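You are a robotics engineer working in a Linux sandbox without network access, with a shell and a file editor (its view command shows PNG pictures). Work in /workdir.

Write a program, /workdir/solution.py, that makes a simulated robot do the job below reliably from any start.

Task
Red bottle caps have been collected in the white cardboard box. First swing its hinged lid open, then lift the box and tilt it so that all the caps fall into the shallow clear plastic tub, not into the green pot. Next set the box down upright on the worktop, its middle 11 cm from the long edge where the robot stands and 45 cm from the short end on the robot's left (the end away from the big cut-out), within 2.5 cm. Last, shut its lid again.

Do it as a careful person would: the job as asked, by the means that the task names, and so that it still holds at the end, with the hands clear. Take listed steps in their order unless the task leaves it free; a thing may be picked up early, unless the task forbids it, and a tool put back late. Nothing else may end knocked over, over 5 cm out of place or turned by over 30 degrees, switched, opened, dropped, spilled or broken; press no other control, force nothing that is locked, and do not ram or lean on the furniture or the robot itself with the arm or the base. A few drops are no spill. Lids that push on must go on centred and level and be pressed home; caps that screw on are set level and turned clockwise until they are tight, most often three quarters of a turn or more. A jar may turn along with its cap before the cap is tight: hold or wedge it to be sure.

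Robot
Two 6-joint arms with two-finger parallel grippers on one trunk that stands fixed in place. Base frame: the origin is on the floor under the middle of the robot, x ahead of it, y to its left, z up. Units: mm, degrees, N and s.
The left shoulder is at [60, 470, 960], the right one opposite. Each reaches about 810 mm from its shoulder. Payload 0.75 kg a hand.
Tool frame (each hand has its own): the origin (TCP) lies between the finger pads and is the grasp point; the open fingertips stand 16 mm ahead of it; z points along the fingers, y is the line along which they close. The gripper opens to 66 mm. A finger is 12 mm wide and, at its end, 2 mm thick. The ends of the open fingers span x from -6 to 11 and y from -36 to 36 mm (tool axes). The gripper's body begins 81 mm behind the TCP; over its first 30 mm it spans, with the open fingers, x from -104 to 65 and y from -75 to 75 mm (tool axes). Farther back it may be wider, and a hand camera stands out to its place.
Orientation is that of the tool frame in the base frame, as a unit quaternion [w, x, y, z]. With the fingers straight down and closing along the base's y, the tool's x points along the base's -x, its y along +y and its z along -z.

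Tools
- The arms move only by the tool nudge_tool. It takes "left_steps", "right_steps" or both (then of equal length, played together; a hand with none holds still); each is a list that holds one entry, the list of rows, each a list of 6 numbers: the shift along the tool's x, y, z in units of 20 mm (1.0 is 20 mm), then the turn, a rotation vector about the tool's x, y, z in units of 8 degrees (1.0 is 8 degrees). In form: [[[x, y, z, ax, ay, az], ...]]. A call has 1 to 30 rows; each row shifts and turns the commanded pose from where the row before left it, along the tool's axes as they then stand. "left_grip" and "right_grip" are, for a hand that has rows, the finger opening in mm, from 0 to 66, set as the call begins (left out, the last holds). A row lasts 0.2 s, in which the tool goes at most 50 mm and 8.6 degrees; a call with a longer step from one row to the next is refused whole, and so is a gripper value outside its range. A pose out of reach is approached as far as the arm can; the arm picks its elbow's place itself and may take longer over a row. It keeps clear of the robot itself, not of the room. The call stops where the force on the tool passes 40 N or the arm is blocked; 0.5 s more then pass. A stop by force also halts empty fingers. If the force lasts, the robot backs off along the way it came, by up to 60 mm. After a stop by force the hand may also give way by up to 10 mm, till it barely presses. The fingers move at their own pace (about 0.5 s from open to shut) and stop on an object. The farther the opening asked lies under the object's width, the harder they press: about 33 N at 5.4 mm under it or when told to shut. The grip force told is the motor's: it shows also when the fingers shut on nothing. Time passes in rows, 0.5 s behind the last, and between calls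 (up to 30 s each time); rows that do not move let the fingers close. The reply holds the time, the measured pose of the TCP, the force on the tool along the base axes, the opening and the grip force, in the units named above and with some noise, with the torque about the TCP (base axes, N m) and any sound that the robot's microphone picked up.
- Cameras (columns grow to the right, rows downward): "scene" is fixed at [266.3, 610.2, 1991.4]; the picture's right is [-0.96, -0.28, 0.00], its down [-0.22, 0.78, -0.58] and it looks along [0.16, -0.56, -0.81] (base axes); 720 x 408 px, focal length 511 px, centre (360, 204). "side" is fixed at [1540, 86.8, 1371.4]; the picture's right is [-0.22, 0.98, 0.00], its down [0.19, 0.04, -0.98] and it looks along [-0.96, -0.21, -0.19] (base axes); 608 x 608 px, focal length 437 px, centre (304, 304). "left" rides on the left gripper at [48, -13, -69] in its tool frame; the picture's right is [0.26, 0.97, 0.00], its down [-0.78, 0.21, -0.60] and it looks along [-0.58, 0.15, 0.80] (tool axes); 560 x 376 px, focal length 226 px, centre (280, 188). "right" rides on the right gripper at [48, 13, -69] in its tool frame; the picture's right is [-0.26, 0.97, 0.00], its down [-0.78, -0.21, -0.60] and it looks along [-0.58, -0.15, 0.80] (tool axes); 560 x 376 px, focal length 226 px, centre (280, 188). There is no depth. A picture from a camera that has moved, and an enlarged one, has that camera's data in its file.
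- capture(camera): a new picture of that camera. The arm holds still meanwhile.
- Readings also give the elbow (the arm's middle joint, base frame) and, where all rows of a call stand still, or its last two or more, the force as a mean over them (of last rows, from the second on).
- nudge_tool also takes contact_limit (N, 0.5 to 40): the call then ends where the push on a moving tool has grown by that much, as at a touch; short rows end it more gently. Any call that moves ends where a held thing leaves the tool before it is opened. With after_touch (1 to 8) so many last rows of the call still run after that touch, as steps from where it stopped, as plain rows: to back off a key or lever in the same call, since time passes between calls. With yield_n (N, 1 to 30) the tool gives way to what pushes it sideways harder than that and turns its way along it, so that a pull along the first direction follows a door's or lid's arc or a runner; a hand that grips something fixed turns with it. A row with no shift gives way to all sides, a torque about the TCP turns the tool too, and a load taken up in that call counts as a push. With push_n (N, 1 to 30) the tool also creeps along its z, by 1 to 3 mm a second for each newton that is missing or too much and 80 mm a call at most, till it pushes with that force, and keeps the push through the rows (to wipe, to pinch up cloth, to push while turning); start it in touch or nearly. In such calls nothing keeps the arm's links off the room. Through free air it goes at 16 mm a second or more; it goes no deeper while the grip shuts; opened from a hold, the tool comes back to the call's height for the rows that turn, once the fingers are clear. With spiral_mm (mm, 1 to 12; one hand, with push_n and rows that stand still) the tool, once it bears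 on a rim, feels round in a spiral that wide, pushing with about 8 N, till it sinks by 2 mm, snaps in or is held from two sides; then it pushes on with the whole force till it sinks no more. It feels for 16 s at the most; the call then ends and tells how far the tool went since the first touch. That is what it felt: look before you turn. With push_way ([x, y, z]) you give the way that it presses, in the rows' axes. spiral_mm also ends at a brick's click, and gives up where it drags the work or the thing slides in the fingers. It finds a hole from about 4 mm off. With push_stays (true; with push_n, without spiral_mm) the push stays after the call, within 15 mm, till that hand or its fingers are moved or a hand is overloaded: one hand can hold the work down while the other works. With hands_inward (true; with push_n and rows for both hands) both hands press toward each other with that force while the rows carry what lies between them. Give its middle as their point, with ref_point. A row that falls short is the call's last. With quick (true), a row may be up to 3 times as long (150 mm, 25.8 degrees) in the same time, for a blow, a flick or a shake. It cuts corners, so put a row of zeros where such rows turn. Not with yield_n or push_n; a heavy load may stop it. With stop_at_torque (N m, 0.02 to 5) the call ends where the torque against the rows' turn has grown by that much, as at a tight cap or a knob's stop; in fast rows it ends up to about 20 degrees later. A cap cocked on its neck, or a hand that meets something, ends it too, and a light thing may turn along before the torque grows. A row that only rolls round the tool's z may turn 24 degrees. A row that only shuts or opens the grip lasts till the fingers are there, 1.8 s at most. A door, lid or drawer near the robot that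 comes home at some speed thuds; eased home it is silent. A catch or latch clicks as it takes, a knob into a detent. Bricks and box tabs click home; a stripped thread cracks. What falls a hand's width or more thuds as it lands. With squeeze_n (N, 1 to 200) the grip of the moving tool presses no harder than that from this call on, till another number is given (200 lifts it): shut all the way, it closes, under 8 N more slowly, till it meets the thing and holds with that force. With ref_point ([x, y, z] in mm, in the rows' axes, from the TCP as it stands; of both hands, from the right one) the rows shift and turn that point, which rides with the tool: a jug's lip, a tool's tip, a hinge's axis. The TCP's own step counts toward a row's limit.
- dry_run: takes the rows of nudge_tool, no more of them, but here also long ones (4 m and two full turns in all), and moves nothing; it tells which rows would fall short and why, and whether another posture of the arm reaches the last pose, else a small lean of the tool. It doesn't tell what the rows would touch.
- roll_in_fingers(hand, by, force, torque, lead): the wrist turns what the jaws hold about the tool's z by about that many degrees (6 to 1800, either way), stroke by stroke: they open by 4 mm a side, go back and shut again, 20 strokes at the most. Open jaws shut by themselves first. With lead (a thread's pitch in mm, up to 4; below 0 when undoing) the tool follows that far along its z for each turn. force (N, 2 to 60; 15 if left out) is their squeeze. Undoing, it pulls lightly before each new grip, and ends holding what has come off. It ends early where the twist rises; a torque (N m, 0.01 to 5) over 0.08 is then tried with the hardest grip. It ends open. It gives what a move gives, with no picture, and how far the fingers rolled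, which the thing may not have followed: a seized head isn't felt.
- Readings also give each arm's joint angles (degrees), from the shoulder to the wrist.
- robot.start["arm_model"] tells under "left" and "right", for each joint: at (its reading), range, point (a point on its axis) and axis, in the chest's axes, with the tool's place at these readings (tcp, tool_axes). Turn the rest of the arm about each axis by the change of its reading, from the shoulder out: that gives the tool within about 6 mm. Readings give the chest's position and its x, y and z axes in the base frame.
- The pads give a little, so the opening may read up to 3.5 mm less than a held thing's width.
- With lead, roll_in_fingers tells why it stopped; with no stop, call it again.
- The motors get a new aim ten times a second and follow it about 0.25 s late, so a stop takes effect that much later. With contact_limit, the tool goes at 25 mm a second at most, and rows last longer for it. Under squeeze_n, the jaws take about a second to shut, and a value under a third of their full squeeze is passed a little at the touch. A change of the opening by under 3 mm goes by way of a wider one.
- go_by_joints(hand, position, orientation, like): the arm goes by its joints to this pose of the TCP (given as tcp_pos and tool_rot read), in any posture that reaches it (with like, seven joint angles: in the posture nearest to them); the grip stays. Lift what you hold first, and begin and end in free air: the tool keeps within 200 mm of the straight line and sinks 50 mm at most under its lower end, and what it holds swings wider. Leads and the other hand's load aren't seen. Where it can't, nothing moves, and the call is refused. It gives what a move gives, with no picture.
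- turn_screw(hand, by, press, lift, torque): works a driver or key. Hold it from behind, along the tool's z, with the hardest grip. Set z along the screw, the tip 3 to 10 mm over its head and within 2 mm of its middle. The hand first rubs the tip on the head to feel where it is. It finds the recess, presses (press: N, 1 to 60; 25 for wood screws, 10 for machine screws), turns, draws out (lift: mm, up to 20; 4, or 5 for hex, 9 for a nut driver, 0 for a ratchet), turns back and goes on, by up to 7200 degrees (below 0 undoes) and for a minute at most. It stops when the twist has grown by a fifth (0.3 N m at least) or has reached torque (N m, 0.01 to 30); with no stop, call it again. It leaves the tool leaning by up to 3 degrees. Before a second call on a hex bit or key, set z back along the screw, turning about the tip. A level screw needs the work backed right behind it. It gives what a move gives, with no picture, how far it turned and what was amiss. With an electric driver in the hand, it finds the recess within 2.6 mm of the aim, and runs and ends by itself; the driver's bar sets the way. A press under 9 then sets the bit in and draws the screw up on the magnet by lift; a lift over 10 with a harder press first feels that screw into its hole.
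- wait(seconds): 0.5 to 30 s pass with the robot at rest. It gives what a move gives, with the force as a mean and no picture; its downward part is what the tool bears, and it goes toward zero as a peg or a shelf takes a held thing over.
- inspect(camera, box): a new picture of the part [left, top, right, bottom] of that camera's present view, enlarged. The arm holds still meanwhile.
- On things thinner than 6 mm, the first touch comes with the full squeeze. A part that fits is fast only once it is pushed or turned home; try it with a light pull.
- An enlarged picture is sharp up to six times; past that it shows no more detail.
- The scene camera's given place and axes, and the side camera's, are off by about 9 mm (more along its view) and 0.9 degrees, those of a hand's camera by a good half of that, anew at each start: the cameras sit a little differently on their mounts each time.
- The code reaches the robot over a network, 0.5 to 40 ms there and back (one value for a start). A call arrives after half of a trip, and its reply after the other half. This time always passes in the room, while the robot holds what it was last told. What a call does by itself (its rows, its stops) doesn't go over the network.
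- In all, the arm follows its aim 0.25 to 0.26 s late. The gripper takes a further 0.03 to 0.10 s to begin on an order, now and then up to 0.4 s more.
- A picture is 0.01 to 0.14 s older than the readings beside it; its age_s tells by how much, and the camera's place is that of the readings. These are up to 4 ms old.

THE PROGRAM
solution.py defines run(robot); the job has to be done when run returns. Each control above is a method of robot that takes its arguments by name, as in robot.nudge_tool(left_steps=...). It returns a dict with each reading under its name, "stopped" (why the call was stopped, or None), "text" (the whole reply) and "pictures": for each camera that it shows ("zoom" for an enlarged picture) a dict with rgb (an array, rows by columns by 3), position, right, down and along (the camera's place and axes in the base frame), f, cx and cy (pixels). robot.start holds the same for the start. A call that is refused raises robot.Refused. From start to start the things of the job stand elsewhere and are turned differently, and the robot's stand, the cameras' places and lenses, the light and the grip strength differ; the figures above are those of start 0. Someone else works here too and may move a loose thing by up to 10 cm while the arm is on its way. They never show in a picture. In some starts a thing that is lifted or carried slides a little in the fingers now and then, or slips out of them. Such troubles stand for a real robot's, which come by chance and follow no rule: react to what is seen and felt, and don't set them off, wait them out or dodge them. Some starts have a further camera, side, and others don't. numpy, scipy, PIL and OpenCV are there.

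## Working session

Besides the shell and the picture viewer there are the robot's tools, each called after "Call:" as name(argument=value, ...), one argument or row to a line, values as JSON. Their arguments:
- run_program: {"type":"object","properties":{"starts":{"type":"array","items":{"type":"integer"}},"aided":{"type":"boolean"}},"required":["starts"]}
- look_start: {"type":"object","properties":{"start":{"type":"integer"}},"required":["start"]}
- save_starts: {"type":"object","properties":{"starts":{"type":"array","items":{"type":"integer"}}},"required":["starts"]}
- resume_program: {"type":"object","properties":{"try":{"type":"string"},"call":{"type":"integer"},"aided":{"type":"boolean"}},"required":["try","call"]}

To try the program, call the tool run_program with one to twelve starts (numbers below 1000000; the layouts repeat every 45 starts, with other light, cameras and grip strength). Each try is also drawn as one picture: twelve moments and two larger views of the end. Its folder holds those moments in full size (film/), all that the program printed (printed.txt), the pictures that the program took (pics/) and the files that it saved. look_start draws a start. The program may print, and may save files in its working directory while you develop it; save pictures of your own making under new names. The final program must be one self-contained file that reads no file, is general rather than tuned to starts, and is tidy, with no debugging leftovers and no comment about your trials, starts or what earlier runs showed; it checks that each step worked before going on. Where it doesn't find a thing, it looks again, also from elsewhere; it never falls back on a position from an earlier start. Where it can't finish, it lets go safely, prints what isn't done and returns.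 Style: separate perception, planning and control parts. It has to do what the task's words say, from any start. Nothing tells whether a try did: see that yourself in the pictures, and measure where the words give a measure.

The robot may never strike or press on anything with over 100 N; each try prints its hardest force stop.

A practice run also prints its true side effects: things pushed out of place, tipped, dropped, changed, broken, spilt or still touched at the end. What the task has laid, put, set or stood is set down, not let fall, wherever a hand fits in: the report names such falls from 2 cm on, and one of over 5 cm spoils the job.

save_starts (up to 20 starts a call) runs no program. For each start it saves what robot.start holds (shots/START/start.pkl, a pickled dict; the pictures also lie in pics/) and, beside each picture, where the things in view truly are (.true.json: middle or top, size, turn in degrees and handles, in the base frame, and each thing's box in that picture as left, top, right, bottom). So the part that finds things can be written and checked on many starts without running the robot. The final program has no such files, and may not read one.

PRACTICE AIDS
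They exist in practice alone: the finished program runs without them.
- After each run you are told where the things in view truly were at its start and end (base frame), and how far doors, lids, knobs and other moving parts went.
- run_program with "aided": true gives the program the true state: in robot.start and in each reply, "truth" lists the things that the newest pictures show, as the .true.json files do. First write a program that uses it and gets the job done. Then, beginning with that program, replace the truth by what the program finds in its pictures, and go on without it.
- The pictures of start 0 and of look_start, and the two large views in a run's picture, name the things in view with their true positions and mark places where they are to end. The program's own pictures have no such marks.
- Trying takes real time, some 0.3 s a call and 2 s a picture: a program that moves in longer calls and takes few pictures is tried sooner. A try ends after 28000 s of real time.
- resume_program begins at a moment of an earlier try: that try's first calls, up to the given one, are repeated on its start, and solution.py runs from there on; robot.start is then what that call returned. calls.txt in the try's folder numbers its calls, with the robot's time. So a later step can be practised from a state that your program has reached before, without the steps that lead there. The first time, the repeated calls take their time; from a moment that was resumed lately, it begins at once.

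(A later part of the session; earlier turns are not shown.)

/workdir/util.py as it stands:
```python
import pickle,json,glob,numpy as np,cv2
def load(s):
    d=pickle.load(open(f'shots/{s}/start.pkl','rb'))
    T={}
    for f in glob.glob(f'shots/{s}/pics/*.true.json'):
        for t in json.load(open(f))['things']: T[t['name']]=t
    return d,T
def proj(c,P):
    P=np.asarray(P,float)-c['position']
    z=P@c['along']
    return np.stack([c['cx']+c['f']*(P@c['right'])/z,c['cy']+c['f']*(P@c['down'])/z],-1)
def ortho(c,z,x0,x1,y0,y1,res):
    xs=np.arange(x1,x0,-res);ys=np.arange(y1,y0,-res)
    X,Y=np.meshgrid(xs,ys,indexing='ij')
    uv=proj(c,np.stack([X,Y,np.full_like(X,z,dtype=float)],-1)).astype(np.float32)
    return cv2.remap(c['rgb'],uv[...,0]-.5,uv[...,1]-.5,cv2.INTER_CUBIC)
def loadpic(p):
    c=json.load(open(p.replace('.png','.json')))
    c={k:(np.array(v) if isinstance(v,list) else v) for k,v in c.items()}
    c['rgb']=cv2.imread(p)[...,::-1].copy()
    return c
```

Call:
look_start(
  start=5,
)

```text
time: 0.0
left_tcp_pos: [300.3, 470.2, 1157.9]
left_tool_rot: [-0.004, 0.001, 1.0, -0.001]
left_force: [0.4, -0.5, 0.1]
left_wrist_torque: [0.01, -0.02, -0.02]
left_finger_gap: 66.1
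left_finger_force: 0.0
left_joint angles: [-0.1, -19.2, 0.0, 90.8, 0.1, 108.9, -0.3]
left_elbow: [16.9, 470.1, 1262.8]
right_tcp_pos: [300.1, -469.7, 1158.3]
right_tool_rot: [-0.004, 0.001, 1.0, 0.001]
right_force: [-0.3, -0.3, 0.1]
right_wrist_torque: [-0.05, -0.04, 0.01]
right_finger_gap: 66.1
right_finger_force: 0.1
right_joint angles: [0.0, -19.3, 0.0, 90.8, 0.1, 109.0, 0.1]
right_elbow: [17.1, -470.2, 1262.9]
chest position: [0.1, -0.1, 959.9]
chest axes: [[1.0, 0.0, 0.0], [0.0, 1.0, 0.0], [0.0, 0.0, 1.0]]
pictures: runs/007_start5/pics/000_scene.png, runs/007_start5/pics/000_right.png, runs/007_start5/pics/000_left.png, runs/007_start5/pics/000_side.png
```

Call:
look_start(
  start=18,
)

```text
time: 0.0
left_tcp_pos: [300.4, 469.6, 1158.0]
left_tool_rot: [-0.003, -0.001, 1.0, 0.001]
left_force: [-0.1, 0.2, 0.7]
left_wrist_torque: [0.0, -0.02, -0.02]
left_finger_gap: 65.9
left_finger_force: 0.0
left_joint angles: [0.1, -19.3, 0.0, 90.8, -0.1, 108.9, 0.1]
left_elbow: [17.1, 470.0, 1263.0]
right_tcp_pos: [300.1, -469.6, 1158.1]
right_tool_rot: [-0.003, -0.002, 1.0, 0.001]
right_force: [0.6, 0.2, 0.8]
right_wrist_torque: [0.01, -0.06, 0.02]
right_finger_gap: 65.9
right_finger_force: 0.1
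right_joint angles: [-0.1, -19.3, 0.0, 90.8, 0.1, 108.9, -0.2]
right_elbow: [17.1, -470.1, 1263.1]
chest position: [-0.0, 0.1, 959.9]
chest axes: [[1.0, 0.0, 0.0], [0.0, 1.0, 0.0], [0.0, 0.0, 1.0]]
pictures: runs/008_start18/pics/000_scene.png, runs/008_start18/pics/000_right.png, runs/008_start18/pics/000_left.png, runs/008_start18/pics/000_side.png
```

```bash
cd /workdir && python3 -c "
import cv2,numpy as np
ims=[cv2.imread(f'runs/{r}/pics/000_scene.png') for r in ['005_start3','006_start8','007_start5','008_start18']]
cv2.imwrite('v/a.png',cv2.resize(np.vstack([np.hstack(ims[:2]),np.hstack(ims[2:])]),None,fx=1.3,fy=1.3,interpolation=cv2.INTER_CUBIC))
"
```

```text
(no output)
```

View /workdir/v/a.png

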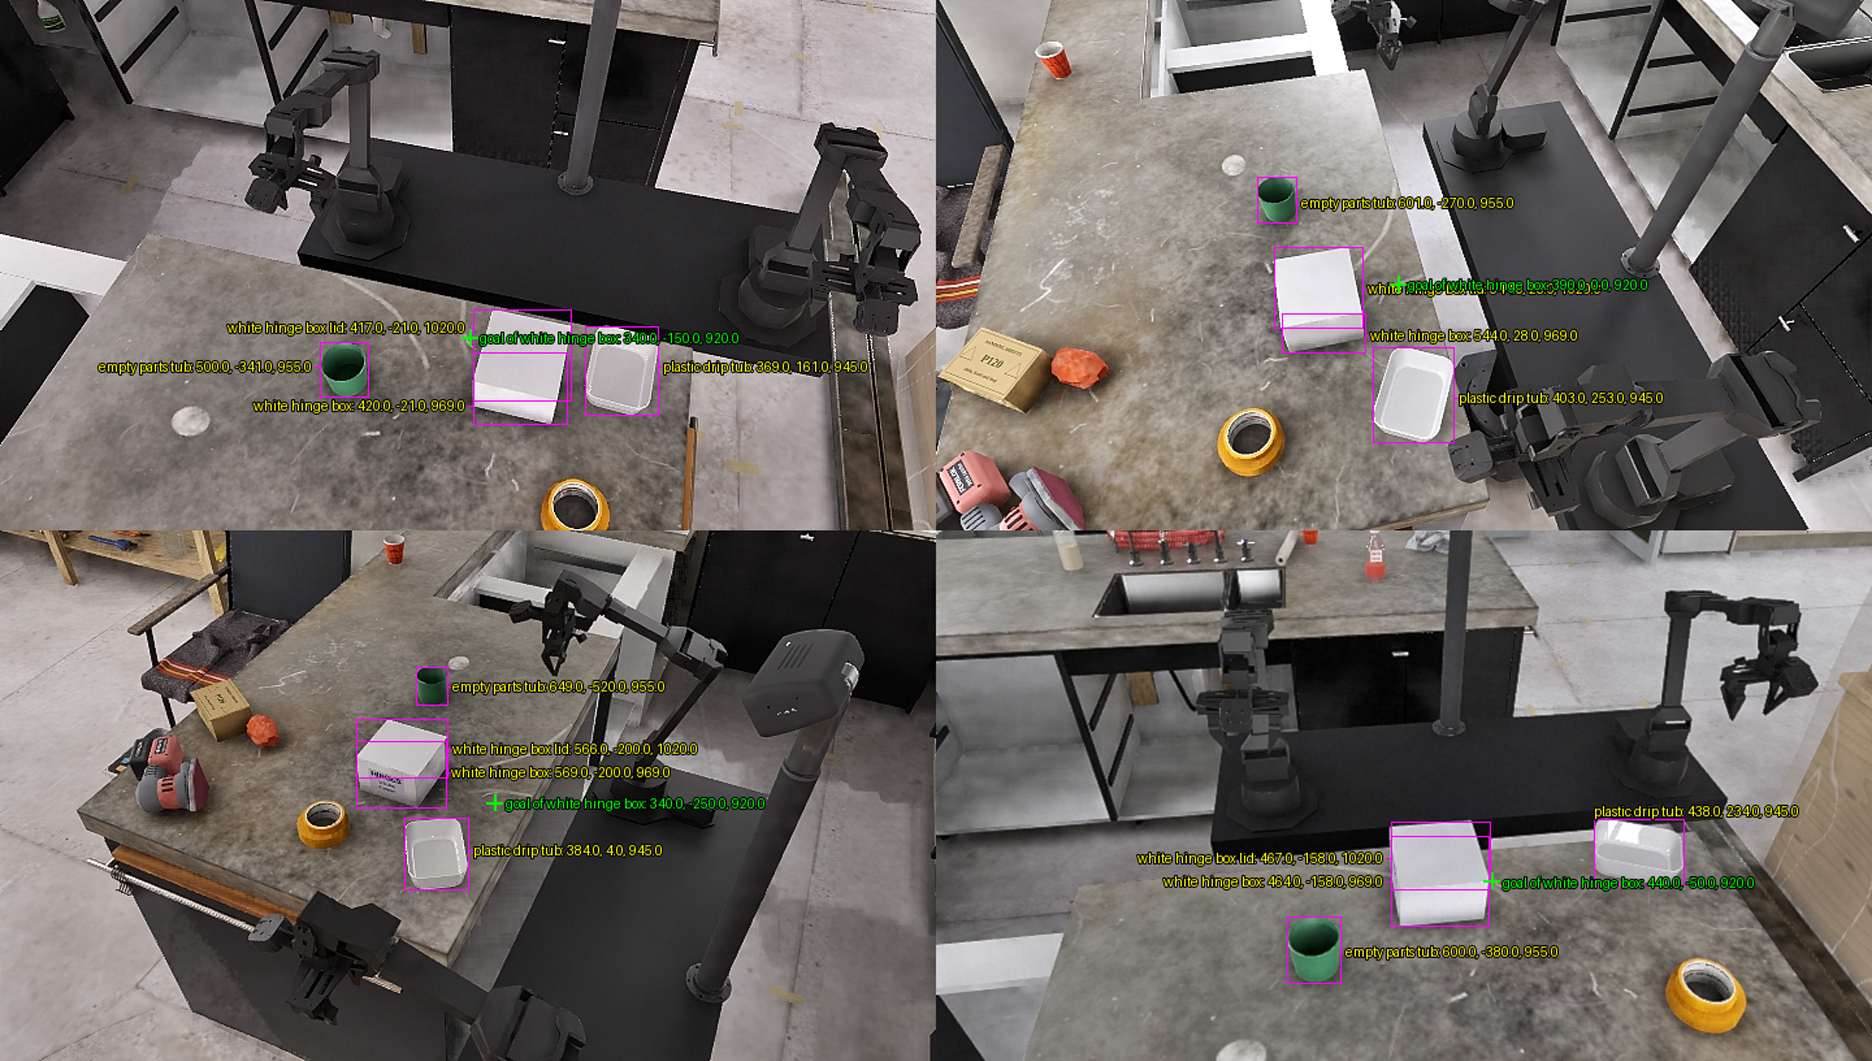

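```bash
cd /workdir
cat > solution.py <<'E'
import numpy as np, pickle
from scipy.spatial.transform import Rotation as Rot
def pose(r,h):
    w,x,y,z=r[h+'_tool_rot']
    T=np.eye(4);T[:3,:3]=Rot.from_quat([x,y,z,w]).as_matrix();T[:3,3]=r[h+'_tcp_pos'];return T
def rows(A,B,n):
    out=[];prev=A
    rv=Rot.from_matrix(A[:3,:3].T@B[:3,:3]).as_rotvec()
    for i in range(1,n+1):
        T=np.eye(4);T[:3,:3]=A[:3,:3]@Rot.from_rotvec(rv*i/n).as_matrix();T[:3,3]=A[:3,3]+(B[:3,3]-A[:3,3])*i/n
        D=np.linalg.inv(prev)@T
        out.append(list(D[:3,3]/20)+list(np.degrees(Rot.from_matrix(D[:3,:3]).as_rotvec())/8));prev=T
    return [[float(v) for v in r] for r in out]
def frame(p,z,y):
    z=np.array(z,float);z/=np.linalg.norm(z);y=np.array(y,float);y-=z*(y@z);y/=np.linalg.norm(y)
    T=np.eye(4);T[:3,:3]=np.c_[np.cross(y,z),y,z];T[:3,3]=p;return T
def show(r,h,C):
    M=pose(r,h)
    print('t',r['time'],'err',(M[:3,3]-C[:3,3]).round(1),np.degrees(Rot.from_matrix(M[:3,:3]@C[:3,:3].T).as_rotvec()).round(1),'F',r[h+'_force'],'q',r[h+'_joint angles'],r['stopped'],list(r.get('pictures',{})))
def run(robot):
    r=robot.start
    print(r['truth'])
    C=pose(r,'right')
    B=frame([300,-200,1100],[0.6,0.4,-0.7],[0,1,0])
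    r=robot.nudge_tool(right_steps=[rows(C,B,12)]);C=B
    print(r['text']);print(r.keys())
    show(r,'right',C)
    for i in range(3):
        r=robot.nudge_tool(right_steps=[[[0]*6]*2]);show(r,'right',C)
    for i in range(3):
        r=robot.nudge_tool(right_steps=[[[0,0,0.1,0,0,0]]]);C[:3,3]+=2*C[:3,2];show(r,'right',C)
    r=robot.wait(seconds=2);show(r,'right',C)
    r=robot.capture(camera='right');print(r['text']);print(r.keys())
    B=frame([350,-100,1040],[1,0.3,-0.2],[0,1,0])
    r=robot.nudge_tool(right_steps=[rows(C,B,12)]);C=B;show(r,'right',C)
    r=robot.capture(camera='right')
    r=robot.inspect(camera='scene',box=[250,120,400,240]);print(r['text']);print({k:v for k,v in r['pictures']['zoom'].items() if k!='rgb'},r['pictures']['zoom']['rgb'].shape)
    r=robot.capture(camera='side')
    r=robot.inspect(camera='side',box=[250,280,430,460]);print({k:v for k,v in r['pictures']['zoom'].items() if k!='rgb'},r['pictures']['zoom']['rgb'].shape)
    r=robot.dry_run(right_steps=[[[0,0,30,0,0,0]]]);print(r['text'])
E
```

```text
(no output)
```

Call:
run_program(
  starts=[1],
  aided=true,
)

```text
start 1: the program ran to its end; ended at 14 s after 15 calls; force stops 0; side effects: none; picture: runs/009_start1/film.png
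truly, at the start (base frame, mm): white hinge box lid middle [473.0, -100.0, 1020.0], turned to -0.0 degrees (shut 0.0, open 150.0); white hinge box middle [476.0, -100.0, 969.0], turned -90.0 degrees; plastic drip tub middle [391.0, 143.0, 945.0], turned 173.0 degrees; near worktop back strip top [393.0, -305.0, 920.0], turned 90.0 degrees; empty parts tub middle [556.0, -420.0, 955.0], turned 90.0 degrees
truly, at the end (base frame, mm): white hinge box lid middle [473.0, -100.0, 1020.0], turned to -0.0 degrees (shut 0.0, open 150.0); white hinge box middle [476.0, -100.0, 969.0], turned -90.0 degrees; plastic drip tub middle [391.0, 143.0, 945.0], turned 173.0 degrees; near worktop back strip top [393.0, -305.0, 920.0], turned 90.0 degrees; masking tape roll middle [647.0, 117.0, 957.0], turned 175.0 degrees; masking tape roll middle [650.0, 120.0, 934.0], turned 121.0 degrees; empty parts tub middle [556.0, -420.0, 955.0], turned 90.0 degrees
truly, parts that move: white hinge box lid turns from 0 (shut) to 150 (open) degrees: -0 at the start, -0 to -0 on the way, -0 at the end
46.7, 59.6]
right_elbow: [20.0, -532.9, 1257.0]
right joints allow a turn about the tool's z of: [110.0, -230.0]
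chest position: [-0.1, 0.1, 960.0]
chest axes: [[1.0, 0.0, 0.0], [0.0, 1.0, 0.0], [0.0, 0.0, 1.0]]
dict_keys(['stopped', 'text', 'time', 'left_tcp_pos', 'left_tool_rot', 'left_force', 'left_wrist_torque', 'left_finger_gap', 'left_finger_force', 'left_joint angles', 'left_elbow', 'right_tcp_pos', 'right_tool_rot', 'right_force', 'right_wrist_torque', 'right_finger_gap', 'right_finger_force', 'right_joint angles', 'right_elbow', "right joints allow a turn about the tool's z of", 'chest position', 'chest axes', 'truth', 'pictures'])
t 3.0 err [ 0.  -1.7  1.8] [-0.2  0.1 -0.5] F [-0.3, -1.0, 6.3] q [57.7, -25.4, 0.0, 118.4, -24.2, 46.7, 59.6] None []
t 3.9 err [-0.4 -0.8  1.2] [-0.1 -0.2 -0.3] F [-0.2, -0.3, 6.8] q [57.9, -25.3, 0.0, 118.5, -24.6, 46.3, 59.9] None []
t 4.8 err [-0.5 -0.8  0.9] [-0.1 -0.3 -0.2] F [0.4, -1.2, 4.9] q [57.9, -25.3, 0.0, 118.6, -24.6, 46.3, 59.8] None []
t 5.8 err [-0.5 -0.8  0.7] [-0.2 -0.2 -0.3] F [-0.2, -0.5, 5.3] q [58.0, -25.3, 0.0, 118.6, -24.6, 46.3, 59.8] None []
t 6.5 err [-1.5 -0.7  1.8] [-0.2 -0.3 -0.1] F [-3.4, 0.0, 4.7] q [58.0, -25.2, 0.0, 118.6, -24.6, 46.1, 59.7] None []
t 7.2 err [-0.7 -0.9  2. ] [-0.1 -0.4 -0.1] F [-1.6, -0.3, 5.0] q [57.6, -25.0, 0.0, 118.6, -24.5, 45.6, 59.5] None []
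t 8.0 err [-1.5 -0.7  2.1] [-0.2 -0.4  0. ] F [-1.6, 0.8, 6.5] q [57.6, -24.7, 0.0, 118.7, -24.5, 45.3, 59.5] None []
t 10.5 err [-1.1 -0.9  1.2] [-0.2 -0.3  0. ] F [-1.8, 0.8, 4.1] q [57.5, -24.6, 0.0, 118.8, -24.5, 45.2, 59.5] None []
taken
dict_keys(['stopped', 'text', 'taken', 'truth', 'pictures'])
t 13.7 err [-0.5 -3.5 -4. ] [-0.8  0.1 -0.2] F [-2.0, -11.1, 1.4] q [71.9, 5.2, 0.0, 121.4, -102.1, 55.9, 129.3] None []
3.40 times; it has an f, cx and cy of its own
{'position': array([ 119.5,  493.8, 2093.8]), 'right': array([-0.9293, -0.3693,  0.    ]), 'down': array([-0.3213,  0.8086, -0.4929]), 'along': array([ 0.182 , -0.458 , -0.8701]), 'f': 1780.8, 'cx': 479.0, 'cy': 285.6, 'age_s': 0.095} (408, 720, 3)
{'position': array([ 654.3,  900.2, 1433.6]), 'right': array([-0.9382,  0.3461,  0.    ]), 'down': array([ 0.1086,  0.2944, -0.9495]), 'along': array([-0.3287, -0.8908, -0.3138]), 'f': 2661.2, 'cx': 182.4, 'cy': 81.1, 'age_s': 0.125} (608, 608, 3)
right hand would fall short: row 1 (row 1: joint 2 at its end (1 is at the shoulder); short by 244.0 mm and 0.0 degrees; no clear posture reaches the last pose from here)
```

```bash
cd /workdir && ls -R runs/009_start1 && cat runs/009_start1/calls.txt | cut -c1-150 && python3 -c "
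import cv2,numpy as np,glob
fs=sorted(f for f in glob.glob('runs/009_start1/pics/*.png') if '000' not in f.split('/')[-1]);print(fs)
ims=[cv2.imread(f) for f in fs]
W=np.zeros((1020,1900,3),np.uint8)
x=0
for im in ims[:3]: W[:im.shape[0],x:x+im.shape[1]]=im;x+=im.shape[1]
x=0
for im in ims[3:]: W[410:410+im.shape[0],x:x+im.shape[1]]=im;x+=im.shape[1]
cv2.imwrite('v/a.png',W)
"
```

```text
runs/009_start1:
calls.txt
film
film.png
pics
printed.txt
solution.py

runs/009_start1/film:
00_0s.png
01_0s.png
02_6s.png
03_6s.png
04_6s.png
05_6s.png
06_14s.png
07_14s.png
08_14s.png
09_14s.png
10_14s.png
11_14s.png

runs/009_start1/pics:
000_left.json
000_left.png
000_right.json
000_right.png
000_scene.json
000_scene.png
000_side.json
000_side.png
010_right.json
010_right.png
013_right.json
013_right.png
014_zoom.json
014_zoom.png
015_side.json
015_side.png
016_zoom.json
016_zoom.png
1 3.0 s nudge_tool
2 3.9 s nudge_tool
3 4.8 s nudge_tool
4 5.8 s nudge_tool
5 6.5 s nudge_tool
6 7.2 s nudge_tool
7 8.0 s nudge_tool
8 10.5 s wait
9 10.5 s capture
10 13.7 s nudge_tool
11 13.7 s capture
12 13.7 s inspect
13 13.8 s capture
14 13.8 s inspect
15 13.8 s dry_run
['runs/009_start1/pics/010_right.png', 'runs/009_start1/pics/013_right.png', 'runs/009_start1/pics/014_zoom.png', 'runs/009_start1/pics/015_side.png', 'runs/009_start1/pics/016_zoom.png']
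```

View /workdir/v/a.png

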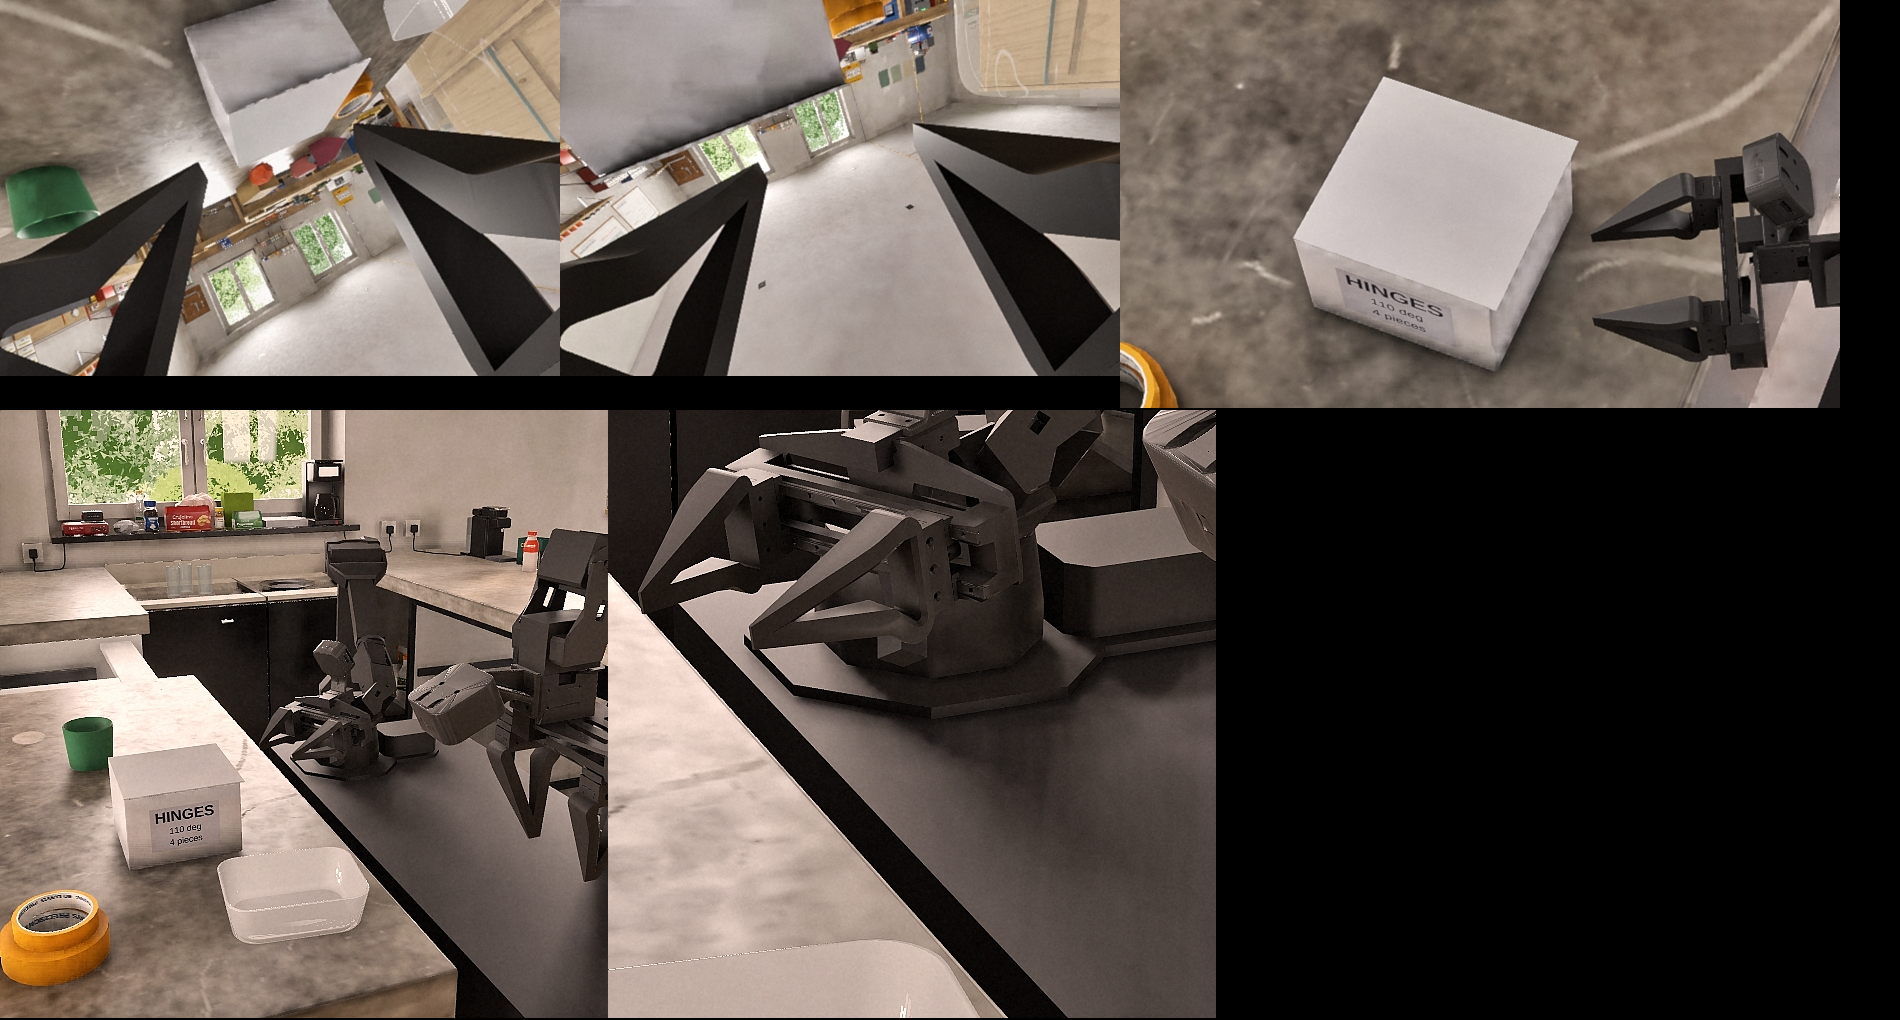

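View /workdir/runs/009_start1/film.png

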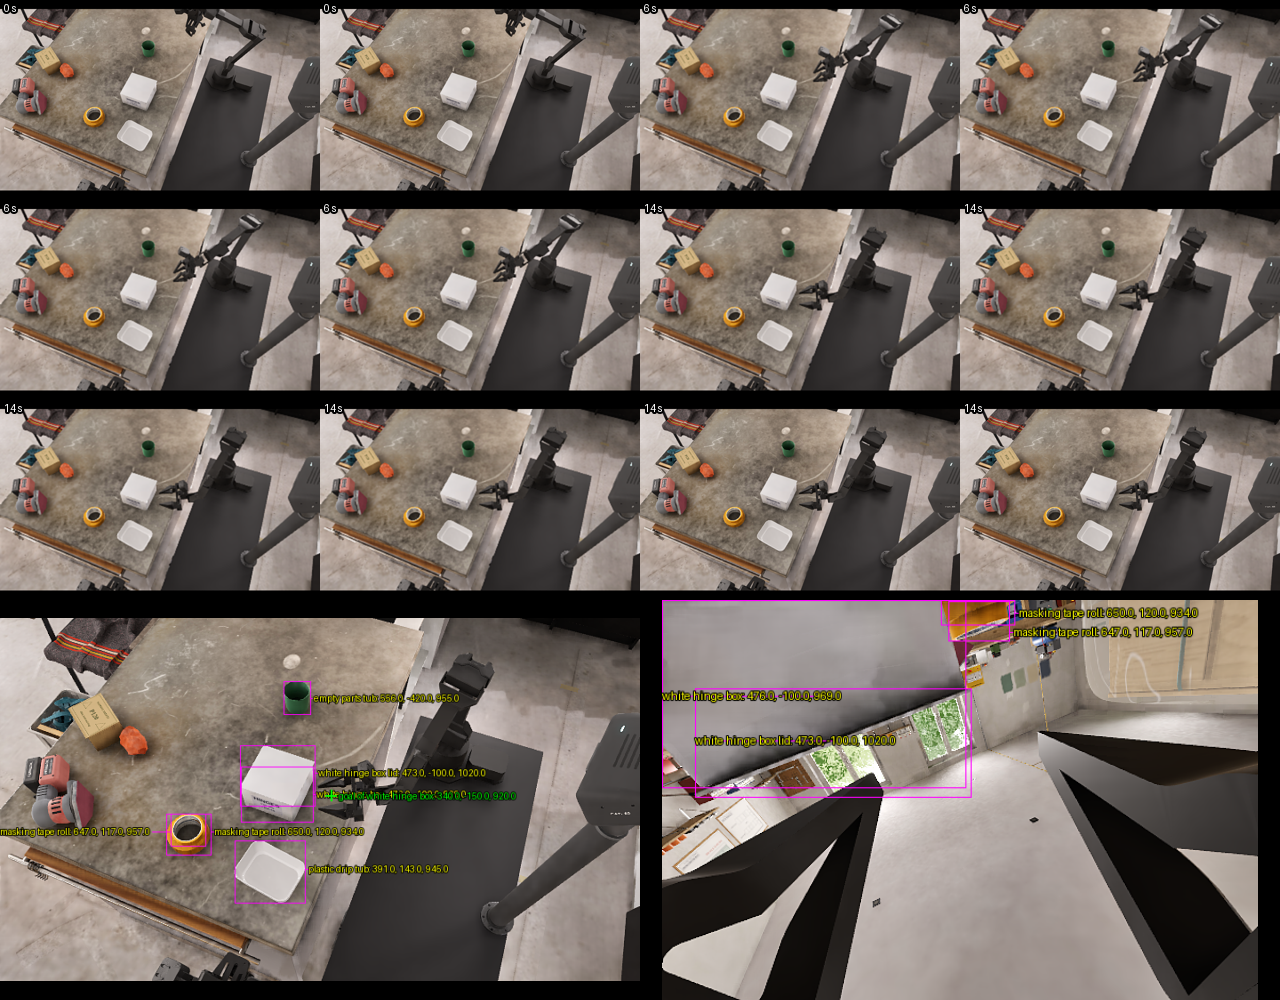

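```bash
cd /workdir
cat > lab.py <<'E'
import numpy as np, pickle
from scipy.spatial.transform import Rotation as Rot
SIDE={'left':1,'right':-1}
L1,L2,L3,OFF=305.9,300.0,200.0,np.radians(11.31)
def Rz(a): return Rot.from_rotvec([0,0,np.radians(a)]).as_matrix()
def Ry(a): return Rot.from_rotvec([0,np.radians(a),0]).as_matrix()
def Rx(a): return Rot.from_rotvec([np.radians(a),0,0]).as_matrix()
def mk(R=np.eye(3),p=(0,0,0)):
    T=np.eye(4);T[:3,:3]=R;T[:3,3]=p;return T
def fk(h,q):
    s=-SIDE[h];q1,q2,q4,q5,q6,q7=q
    S=np.array([60,-470*s,960.]);A=Rz(s*q1)
    E=S+A@Ry(q2+11.31)@[0,0,L1];F=A@Ry(q2+q4);W=E+F@[0,0,L2]
    R=F@Rz(s*q5)@Ry(q6)@Rz(s*q7)
    return mk(R,W+R@[0,0,L3])
def ik(h,T):
    s=-SIDE[h];S=np.array([60,-470*s,960.])
    d=T[:3,3]-L3*T[:3,2]-S;r=np.hypot(d[0],d[1]);D=np.linalg.norm(d)
    c=(D*D-L1*L1-L2*L2)/(2*L1*L2)
    if abs(c)>1: return None
    b=np.arccos(c);up=np.arctan2(r,d[2])-np.arctan2(L2*np.sin(b),L1+L2*np.cos(b))
    a=np.degrees(np.arctan2(d[1],d[0]));M=(Rz(a)@Ry(np.degrees(up+b))).T@T[:3,:3]
    return np.array([s*a,np.degrees(up-OFF),np.degrees(b+OFF),s*np.degrees(np.arctan2(M[1,2],M[0,2])),np.degrees(np.arccos(M[2,2])),s*np.degrees(np.arctan2(M[2,1],-M[2,0]))])
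def pose(r,h):
    w,x,y,z=r[h+'_tool_rot']
    return mk(Rot.from_quat([x,y,z,w]).as_matrix(),r[h+'_tcp_pos'])
def frame(p,z,y):
    z=np.array(z,float);z/=np.linalg.norm(z);y=np.array(y,float);y-=z*(y@z);y/=np.linalg.norm(y)
    return mk(np.c_[np.cross(y,z),y,z],p)
def line(A,B,mm,deg):
    rv=Rot.from_matrix(A[:3,:3].T@B[:3,:3]).as_rotvec()
    n=max(1,int(np.ceil(max(np.linalg.norm(B[:3,3]-A[:3,3])/mm,np.degrees(np.linalg.norm(rv))/deg))))
    return [mk(A[:3,:3]@Rot.from_rotvec(rv*i/n).as_matrix(),A[:3,3]+(B[:3,3]-A[:3,3])*i/n) for i in range(1,n+1)]
class Arm:
    def __init__(s,robot,h):
        s.robot,s.h=robot,h;s.r=robot.start;s.C=pose(s.r,h)
    def go(s,way,mm=30,deg=7,grip=None,tag='',**kw):
        if isinstance(way,np.ndarray): way=[way]
        P=[];prev=s.C
        for T in way: P+=line(prev,T,mm,deg);prev=T
        for i in range(0,len(P),30):
            rows=[]
            for T in P[i:i+30]:
                D=np.linalg.inv(s.C)@T;s.C=T
                rows.append([float(v) for v in np.r_[D[:3,3]/20,np.degrees(Rot.from_matrix(D[:3,:3]).as_rotvec())/8]])
            a={s.h+'_steps':[rows],**kw}
            if grip is not None: a[s.h+'_grip']=grip
            s.r=s.robot.nudge_tool(**a)
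            if s.r['stopped']: break
        s.show(tag)
        if s.r['stopped']: s.C=pose(s.r,s.h)
        return s.r
    def q(s): return np.delete(s.r[s.h+'_joint angles'],2)
    def joint(s,T,**kw):
        a,b=ik(s.h,s.C),ik(s.h,T);n=int(np.abs(b-a).max()/5)+1
        return s.go([fk(s.h,a+(b-a)*i/n) for i in range(1,n+1)],mm=45,deg=8.5,**kw)
    def show(s,tag):
        r,h=s.r,s.h;M=pose(r,h)
        print(tag,'t',r['time'],'p',M[:3,3].round(),'err',(M[:3,3]-s.C[:3,3]).round(1),np.degrees(Rot.from_matrix(M[:3,:3]@s.C[:3,:3].T).as_rotvec()).round(1),'F',r[h+'_force'],'gap',r[h+'_finger_gap'],r[h+'_finger_force'],'q',s.q().round(),r['stopped'] or '',r.get('sound',''))
def truth(r):
    t=r['truth'];t=t['things'] if isinstance(t,dict) else t
    return {x['name']:x for x in t}
def proj(c,P):
    P=np.asarray(P,float)-c['position'];z=P@c['along']
    return np.stack([c['cx']+c['f']*(P@c['right'])/z,c['cy']+c['f']*(P@c['down'])/z],-1)
def zoom(robot,cam,P,mm):
    c=robot.start['pictures'][cam];u,v=proj(c,P);k=mm*c['f']/((np.array(P)-c['position'])@c['along'])
    H,W=c['rgb'].shape[:2]
    return robot.inspect(camera=cam,box=[int(max(0,u-k)),int(max(0,v-k)),int(min(W,u+k)),int(min(H,v+k))])
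def camlook(h,eye,at,up):
    sg=-SIDE[h]
    Rc=np.array([[-0.26*sg,0.97,0],[-0.78,-0.21*sg,-0.60],[-0.58,-0.15*sg,0.80]]).T
    Rc=Rot.from_matrix(Rc).as_matrix()
    z=np.array(at,float)-eye;z/=np.linalg.norm(z);d=-np.array(up,float);d-=z*(d@z);d/=np.linalg.norm(d)
    return mk(np.c_[np.cross(d,z),d,z],eye)@np.linalg.inv(mk(Rc,[48,13*sg,-69]))
E
cat > e1.py <<'E'
def run(robot):
    A=Arm(robot,'right');c=robot.start['pictures']['scene']
    p=np.array([380,-200,1250.]);v=p-c['position'];v/=np.linalg.norm(v)
    z=np.array([1,0.3,0]);z=z-v*(z@v)
    for y in (np.cross(z,v),-v):
        A.joint(frame(p,z,y),tag='show')
        zoom(robot,'scene',p-z/np.linalg.norm(z)*80,130)
    T=truth(robot.start);piv=np.array(T['white hinge box lid']['pivot'])
    def tip(p,al=25):
        F=frame(p,[np.cos(np.radians(al)),0.15,-np.sin(np.radians(al))],[0,1,0]);F[:3,3]-=16*F[:3,2];return F
    y=piv[1]
    A.joint(tip([360,y,1060]),grip=0,tag='pre')
    A.go(tip([380,y,995]),tag='pre2')
    zoom(robot,'side',[440,y,1000],130)
    A.go(tip([404,y,995]),mm=8,tag='touch')
    r=zoom(robot,'side',[440,y,1000],130);print(truth(r)['white hinge box']['centre'])
    for angs in ([0,5,10],[15,20,30],[40,50,60],[70,80,90],[100,110,120],[130,140,148]):
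        way=[]
        for a in angs:
            rad=np.interp(a,[0,10,30,90,150],[147,145,135,120,110])
            way.append(tip(piv+[-rad*np.cos(np.radians(a)),0,rad*np.sin(np.radians(a))-6*np.cos(np.radians(a))]))
        A.go(way,mm=10,tag=str(angs))
        r=zoom(robot,'side',[500,y,1060],200);t=truth(r);print(t['white hinge box'],t['white hinge box lid']['now'])
    A.go(tip([450,y,1200]),tag='away')
    A.joint(camlook('right',np.array([400,-150,1200.]),[476,-100,950],[-1,0,0]),grip=66)
    r=robot.capture(camera='right');print(r['truth'])
    A.joint(pose(robot.start,'right'))
    r=zoom(robot,'scene',[500,y,1000],170);print(r['truth'])
E
cat lab.py e1.py > solution.py
cat > sheet.py <<'E'
import sys,glob,cv2,numpy as np
def sheet(fs,out='v/a.png',cols=4,w=470):
    ims=[]
    for f in fs:
        im=cv2.imread(f);k=w/max(im.shape[:2]);im=cv2.resize(im,None,fx=k,fy=k,interpolation=cv2.INTER_AREA if k<1 else cv2.INTER_CUBIC)
        cv2.putText(im,f.split('/')[-1][:-4],(4,16),0,.55,(0,255,255),2);ims.append(im)
    rows=[]
    for i in range(0,len(ims),cols):
        r=ims[i:i+cols];H=max(x.shape[0] for x in r);R=np.zeros((H,w*cols,3),np.uint8)
        for j,x in enumerate(r): R[:x.shape[0],j*w:j*w+x.shape[1]]=x[:,:w]
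        rows.append(R)
    cv2.imwrite(out,np.vstack(rows))
if __name__=='__main__':
    d=glob.glob(f'runs/{sys.argv[1]}*')[0]
    fs=sorted(f for f in glob.glob(d+'/pics/*.png') if not f.split('/')[-1].startswith('000'))
    print([f.split('/')[-1] for f in fs])
    a=sys.argv[2:]
    if a: fs=eval('fs['+a[0]+']') if ':' in a[0] else [fs[int(i)] for i in a[0].split(',')]
    sheet(fs,cols=int(a[1]) if len(a)>1 else 4,w=int(a[2]) if len(a)>2 else 400)
E
python3 -c "
from lab import *
print(fk('right',[57.9,-25.3,118.5,-24.6,46.3,59.9]).round(3)); print(ik('right',frame([300,-200,1100],[0.6,0.4,-0.7],[0,1,0])))
print(ik('right',camlook('right',np.array([400,-150,1200.]),[476,-100,950],[-1,0,0])))"
```

```text
[[-7.570000e-01 -2.550000e-01  6.020000e-01  3.002750e+02]
 [ 3.000000e-03  9.190000e-01  3.930000e-01 -2.002390e+02]
 [-6.540000e-01  2.990000e-01 -6.950000e-01  1.101102e+03]
 [ 0.000000e+00  0.000000e+00  0.000000e+00  1.000000e+00]]
[ 57.65024666 -25.33131913 118.67177892 -23.91372258  45.95906507
  59.23916477]
None
```

Call:
run_program(
  starts=[1],
  aided=true,
)

```text
start 1: the program crashed; ended at 28 s after 22 calls; force stops 0; side effects: none; picture: runs/010_start1/film.png
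truly, at the start (base frame, mm): white hinge box lid middle [473.0, -100.0, 1020.0], turned to -0.0 degrees (shut 0.0, open 150.0); white hinge box middle [476.0, -100.0, 969.0], turned -90.0 degrees; plastic drip tub middle [391.0, 143.0, 945.0], turned 173.0 degrees; near worktop back strip top [393.0, -305.0, 920.0], turned 90.0 degrees; empty parts tub middle [556.0, -420.0, 955.0], turned 90.0 degrees
truly, at the end (base frame, mm): white hinge box lid middle [473.0, -100.0, 1020.0], turned to -0.0 degrees (shut 0.0, open 150.0); white hinge box middle [476.0, -100.0, 969.0], turned -90.0 degrees; plastic drip tub middle [391.0, 143.0, 945.0], turned 173.0 degrees; masking tape roll middle [647.0, 117.0, 957.0], turned 175.0 degrees; masking tape roll middle [650.0, 120.0, 934.0], turned 121.0 degrees
truly, parts that move: white hinge box lid turns from 0 (shut) to 150 (open) degrees: -0 at the start, -0 to -0 on the way, -0 at the end; pull-out oak board slides from 0 (shut) to 300 (open) mm: 0 at the start, 0 to 0 on the way, 0 at the end
hite hinge box', 'centre': [476.0, -100.0, 969.0], 'size': [150.0, 150.0, 98.0], 'yaw': -90.0, 'tilt': 0, 'foot_top_z': [920.0, 1018.0]} -0.0
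[15, 20, 30] t 17.1 p [ 420. -100. 1069.] err [  0.6   1.9 -19.8] [-2.3  0.6 -0. ] F [-0.8, 0.3, -7.3] gap 0.0 26.0 q [ 62.   8.  99. -71.  50.  94.]  
{'name': 'white hinge box', 'centre': [476.0, -100.0, 969.0], 'size': [150.0, 150.0, 98.0], 'yaw': -90.0, 'tilt': 0, 'foot_top_z': [920.0, 1018.0]} -0.0
[40, 50, 60] t 19.5 p [ 470. -103. 1130.] err [-3.2 -0.5 -4.5] [-0.6 -0.1  0. ] F [-10.0, -12.1, -4.8] gap 0.0 26.1 q [ 56.  10.  86. -62.  48.  78.]  
{'name': 'white hinge box', 'centre': [476.0, -100.0, 969.0], 'size': [150.0, 150.0, 98.0], 'yaw': -90.0, 'tilt': 0, 'foot_top_z': [920.0, 1018.0]} -0.0
[70, 80, 90] t 21.9 p [ 534. -102. 1142.] err [-3.1  0.3 -4.4] [-0.7  0.1 -0.2] F [-13.2, -12.3, -5.7] gap 0.0 25.7 q [ 49.  18.  72. -54.  46.  66.]  
{'name': 'white hinge box', 'centre': [476.0, -100.0, 969.0], 'size': [150.0, 150.0, 98.0], 'yaw': -90.0, 'tilt': 0, 'foot_top_z': [920.0, 1018.0]} -0.0
[100, 110, 120] t 24.1 p [ 592. -102. 1125.] err [-2.4  0.4 -4.4] [-0.8  0.3 -0. ] F [-15.2, -13.5, -5.4] gap 0.0 25.8 q [ 44.  27.  61. -49.  43.  60.]  
{'name': 'white hinge box', 'centre': [476.0, -100.0, 969.0], 'size': [150.0, 150.0, 98.0], 'yaw': -90.0, 'tilt': 0, 'foot_top_z': [920.0, 1018.0]} -0.0
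[130, 140, 148] t 25.8 p [ 629. -103. 1085.] err [-1.1 -0.5 -5.5] [-0.8  0.5  0.1] F [-16.6, -14.2, -2.6] gap 0.0 25.6 q [ 41.  34.  57. -49.  39.  60.]  
{'name': 'white hinge box', 'centre': [476.0, -100.0, 969.0], 'size': [150.0, 150.0, 98.0], 'yaw': -90.0, 'tilt': 0, 'foot_top_z': [920.0, 1018.0]} -0.0
away t 28.0 p [ 440.  -95. 1189.] err [  3.9   7.1 -17.8] [-1.7  0.9 -0.1] F [5.3, 10.2, 0.1] gap 0.0 26.6 q [ 60.   9.  76. -55.  59.  67.]  
Traceback (most recent call last):
  File "solution.py", line 100, in run
    A.joint(camlook('right',np.array([400,-150,1200.]),[476,-100,950],[-1,0,0]),grip=66)
    ~~~~~~~^^^^^^^^^^^^^^^^^^^^^^^^^^^^^^^^^^^^^^^^^^^^^^^^^^^^^^^^^^^^^^^^^^^^^^^^^^^^^
  File "solution.py", line 55, in joint
    a,b=ik(s.h,s.C),ik(s.h,T);n=int(np.abs(b-a).max()/5)+1
                                           ~^~
TypeError: unsupported operand type(s) for -: 'NoneType' and 'float'
```

```bash
cd /workdir && head -8 runs/010_start1/printed.txt | cut -c1-200; python3 sheet.py 010 0:6 3 620
```

```text
show t 4.6 p [ 379. -200. 1248.] err [-1.   0.3 -2.4] [-0.4  0.1 -0.6] F [0.9, 2.5, 5.3] gap 66.0 0.0 q [ 58. -21. 115. -97.  41.  56.]  
show t 8.7 p [ 379. -199. 1246.] err [-1.   1.2 -3.8] [-1.1  0.1 -0.1] F [-0.7, -4.6, -3.6] gap 66.0 0.0 q [ 58. -21. 115. -97.  40. 145.]  
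pre t 11.1 p [ 345. -106. 1066.] err [-1.1 -3.9 -0.7] [-0.4 -0.5  0.1] F [-2.5, -11.9, -2.7] gap 0.0 25.6 q [ 73.   2. 109. -74.  58. 104.]  
pre2 t 12.2 p [ 366. -103. 1004.] err [-0.2 -0.5  1.8] [ 0.  -0.4 -0.2] F [-0.8, 1.9, 5.4] gap 0.0 25.5 q [ 70.   9. 113. -82.  53. 117.]  
touch t 13.4 p [ 388. -106.  999.] err [-1.4 -4.1 -3. ] [-0.4 -0.2 -0.1] F [-6.4, -11.2, 2.0] gap 0.0 25.7 q [ 66.  11. 112. -84.  50. 116.]  
[476.0, -100.0, 969.0]
[0, 5, 10] t 15.2 p [ 392. -101. 1026.] err [ -1.7   1.4 -19.8] [-2.3  0.6  0.4] F [0.0, 0.8, -8.9] gap 0.0 25.3 q [ 66.   9. 107. -78.  51. 106.]  
{'name': 'white hinge box', 'centre': [476.0, -100.0, 969.0], 'size': [150.0, 150.0, 98.0], 'yaw': -90.0, 'tilt': 0, 'foot_top_z': [920.0, 1018.0]} -0.0
['002_zoom.png', '005_zoom.png', '008_zoom.png', '010_zoom.png', '013_zoom.png', '015_zoom.png', '017_zoom.png', '020_zoom.png', '022_zoom.png', '024_zoom.png']
```

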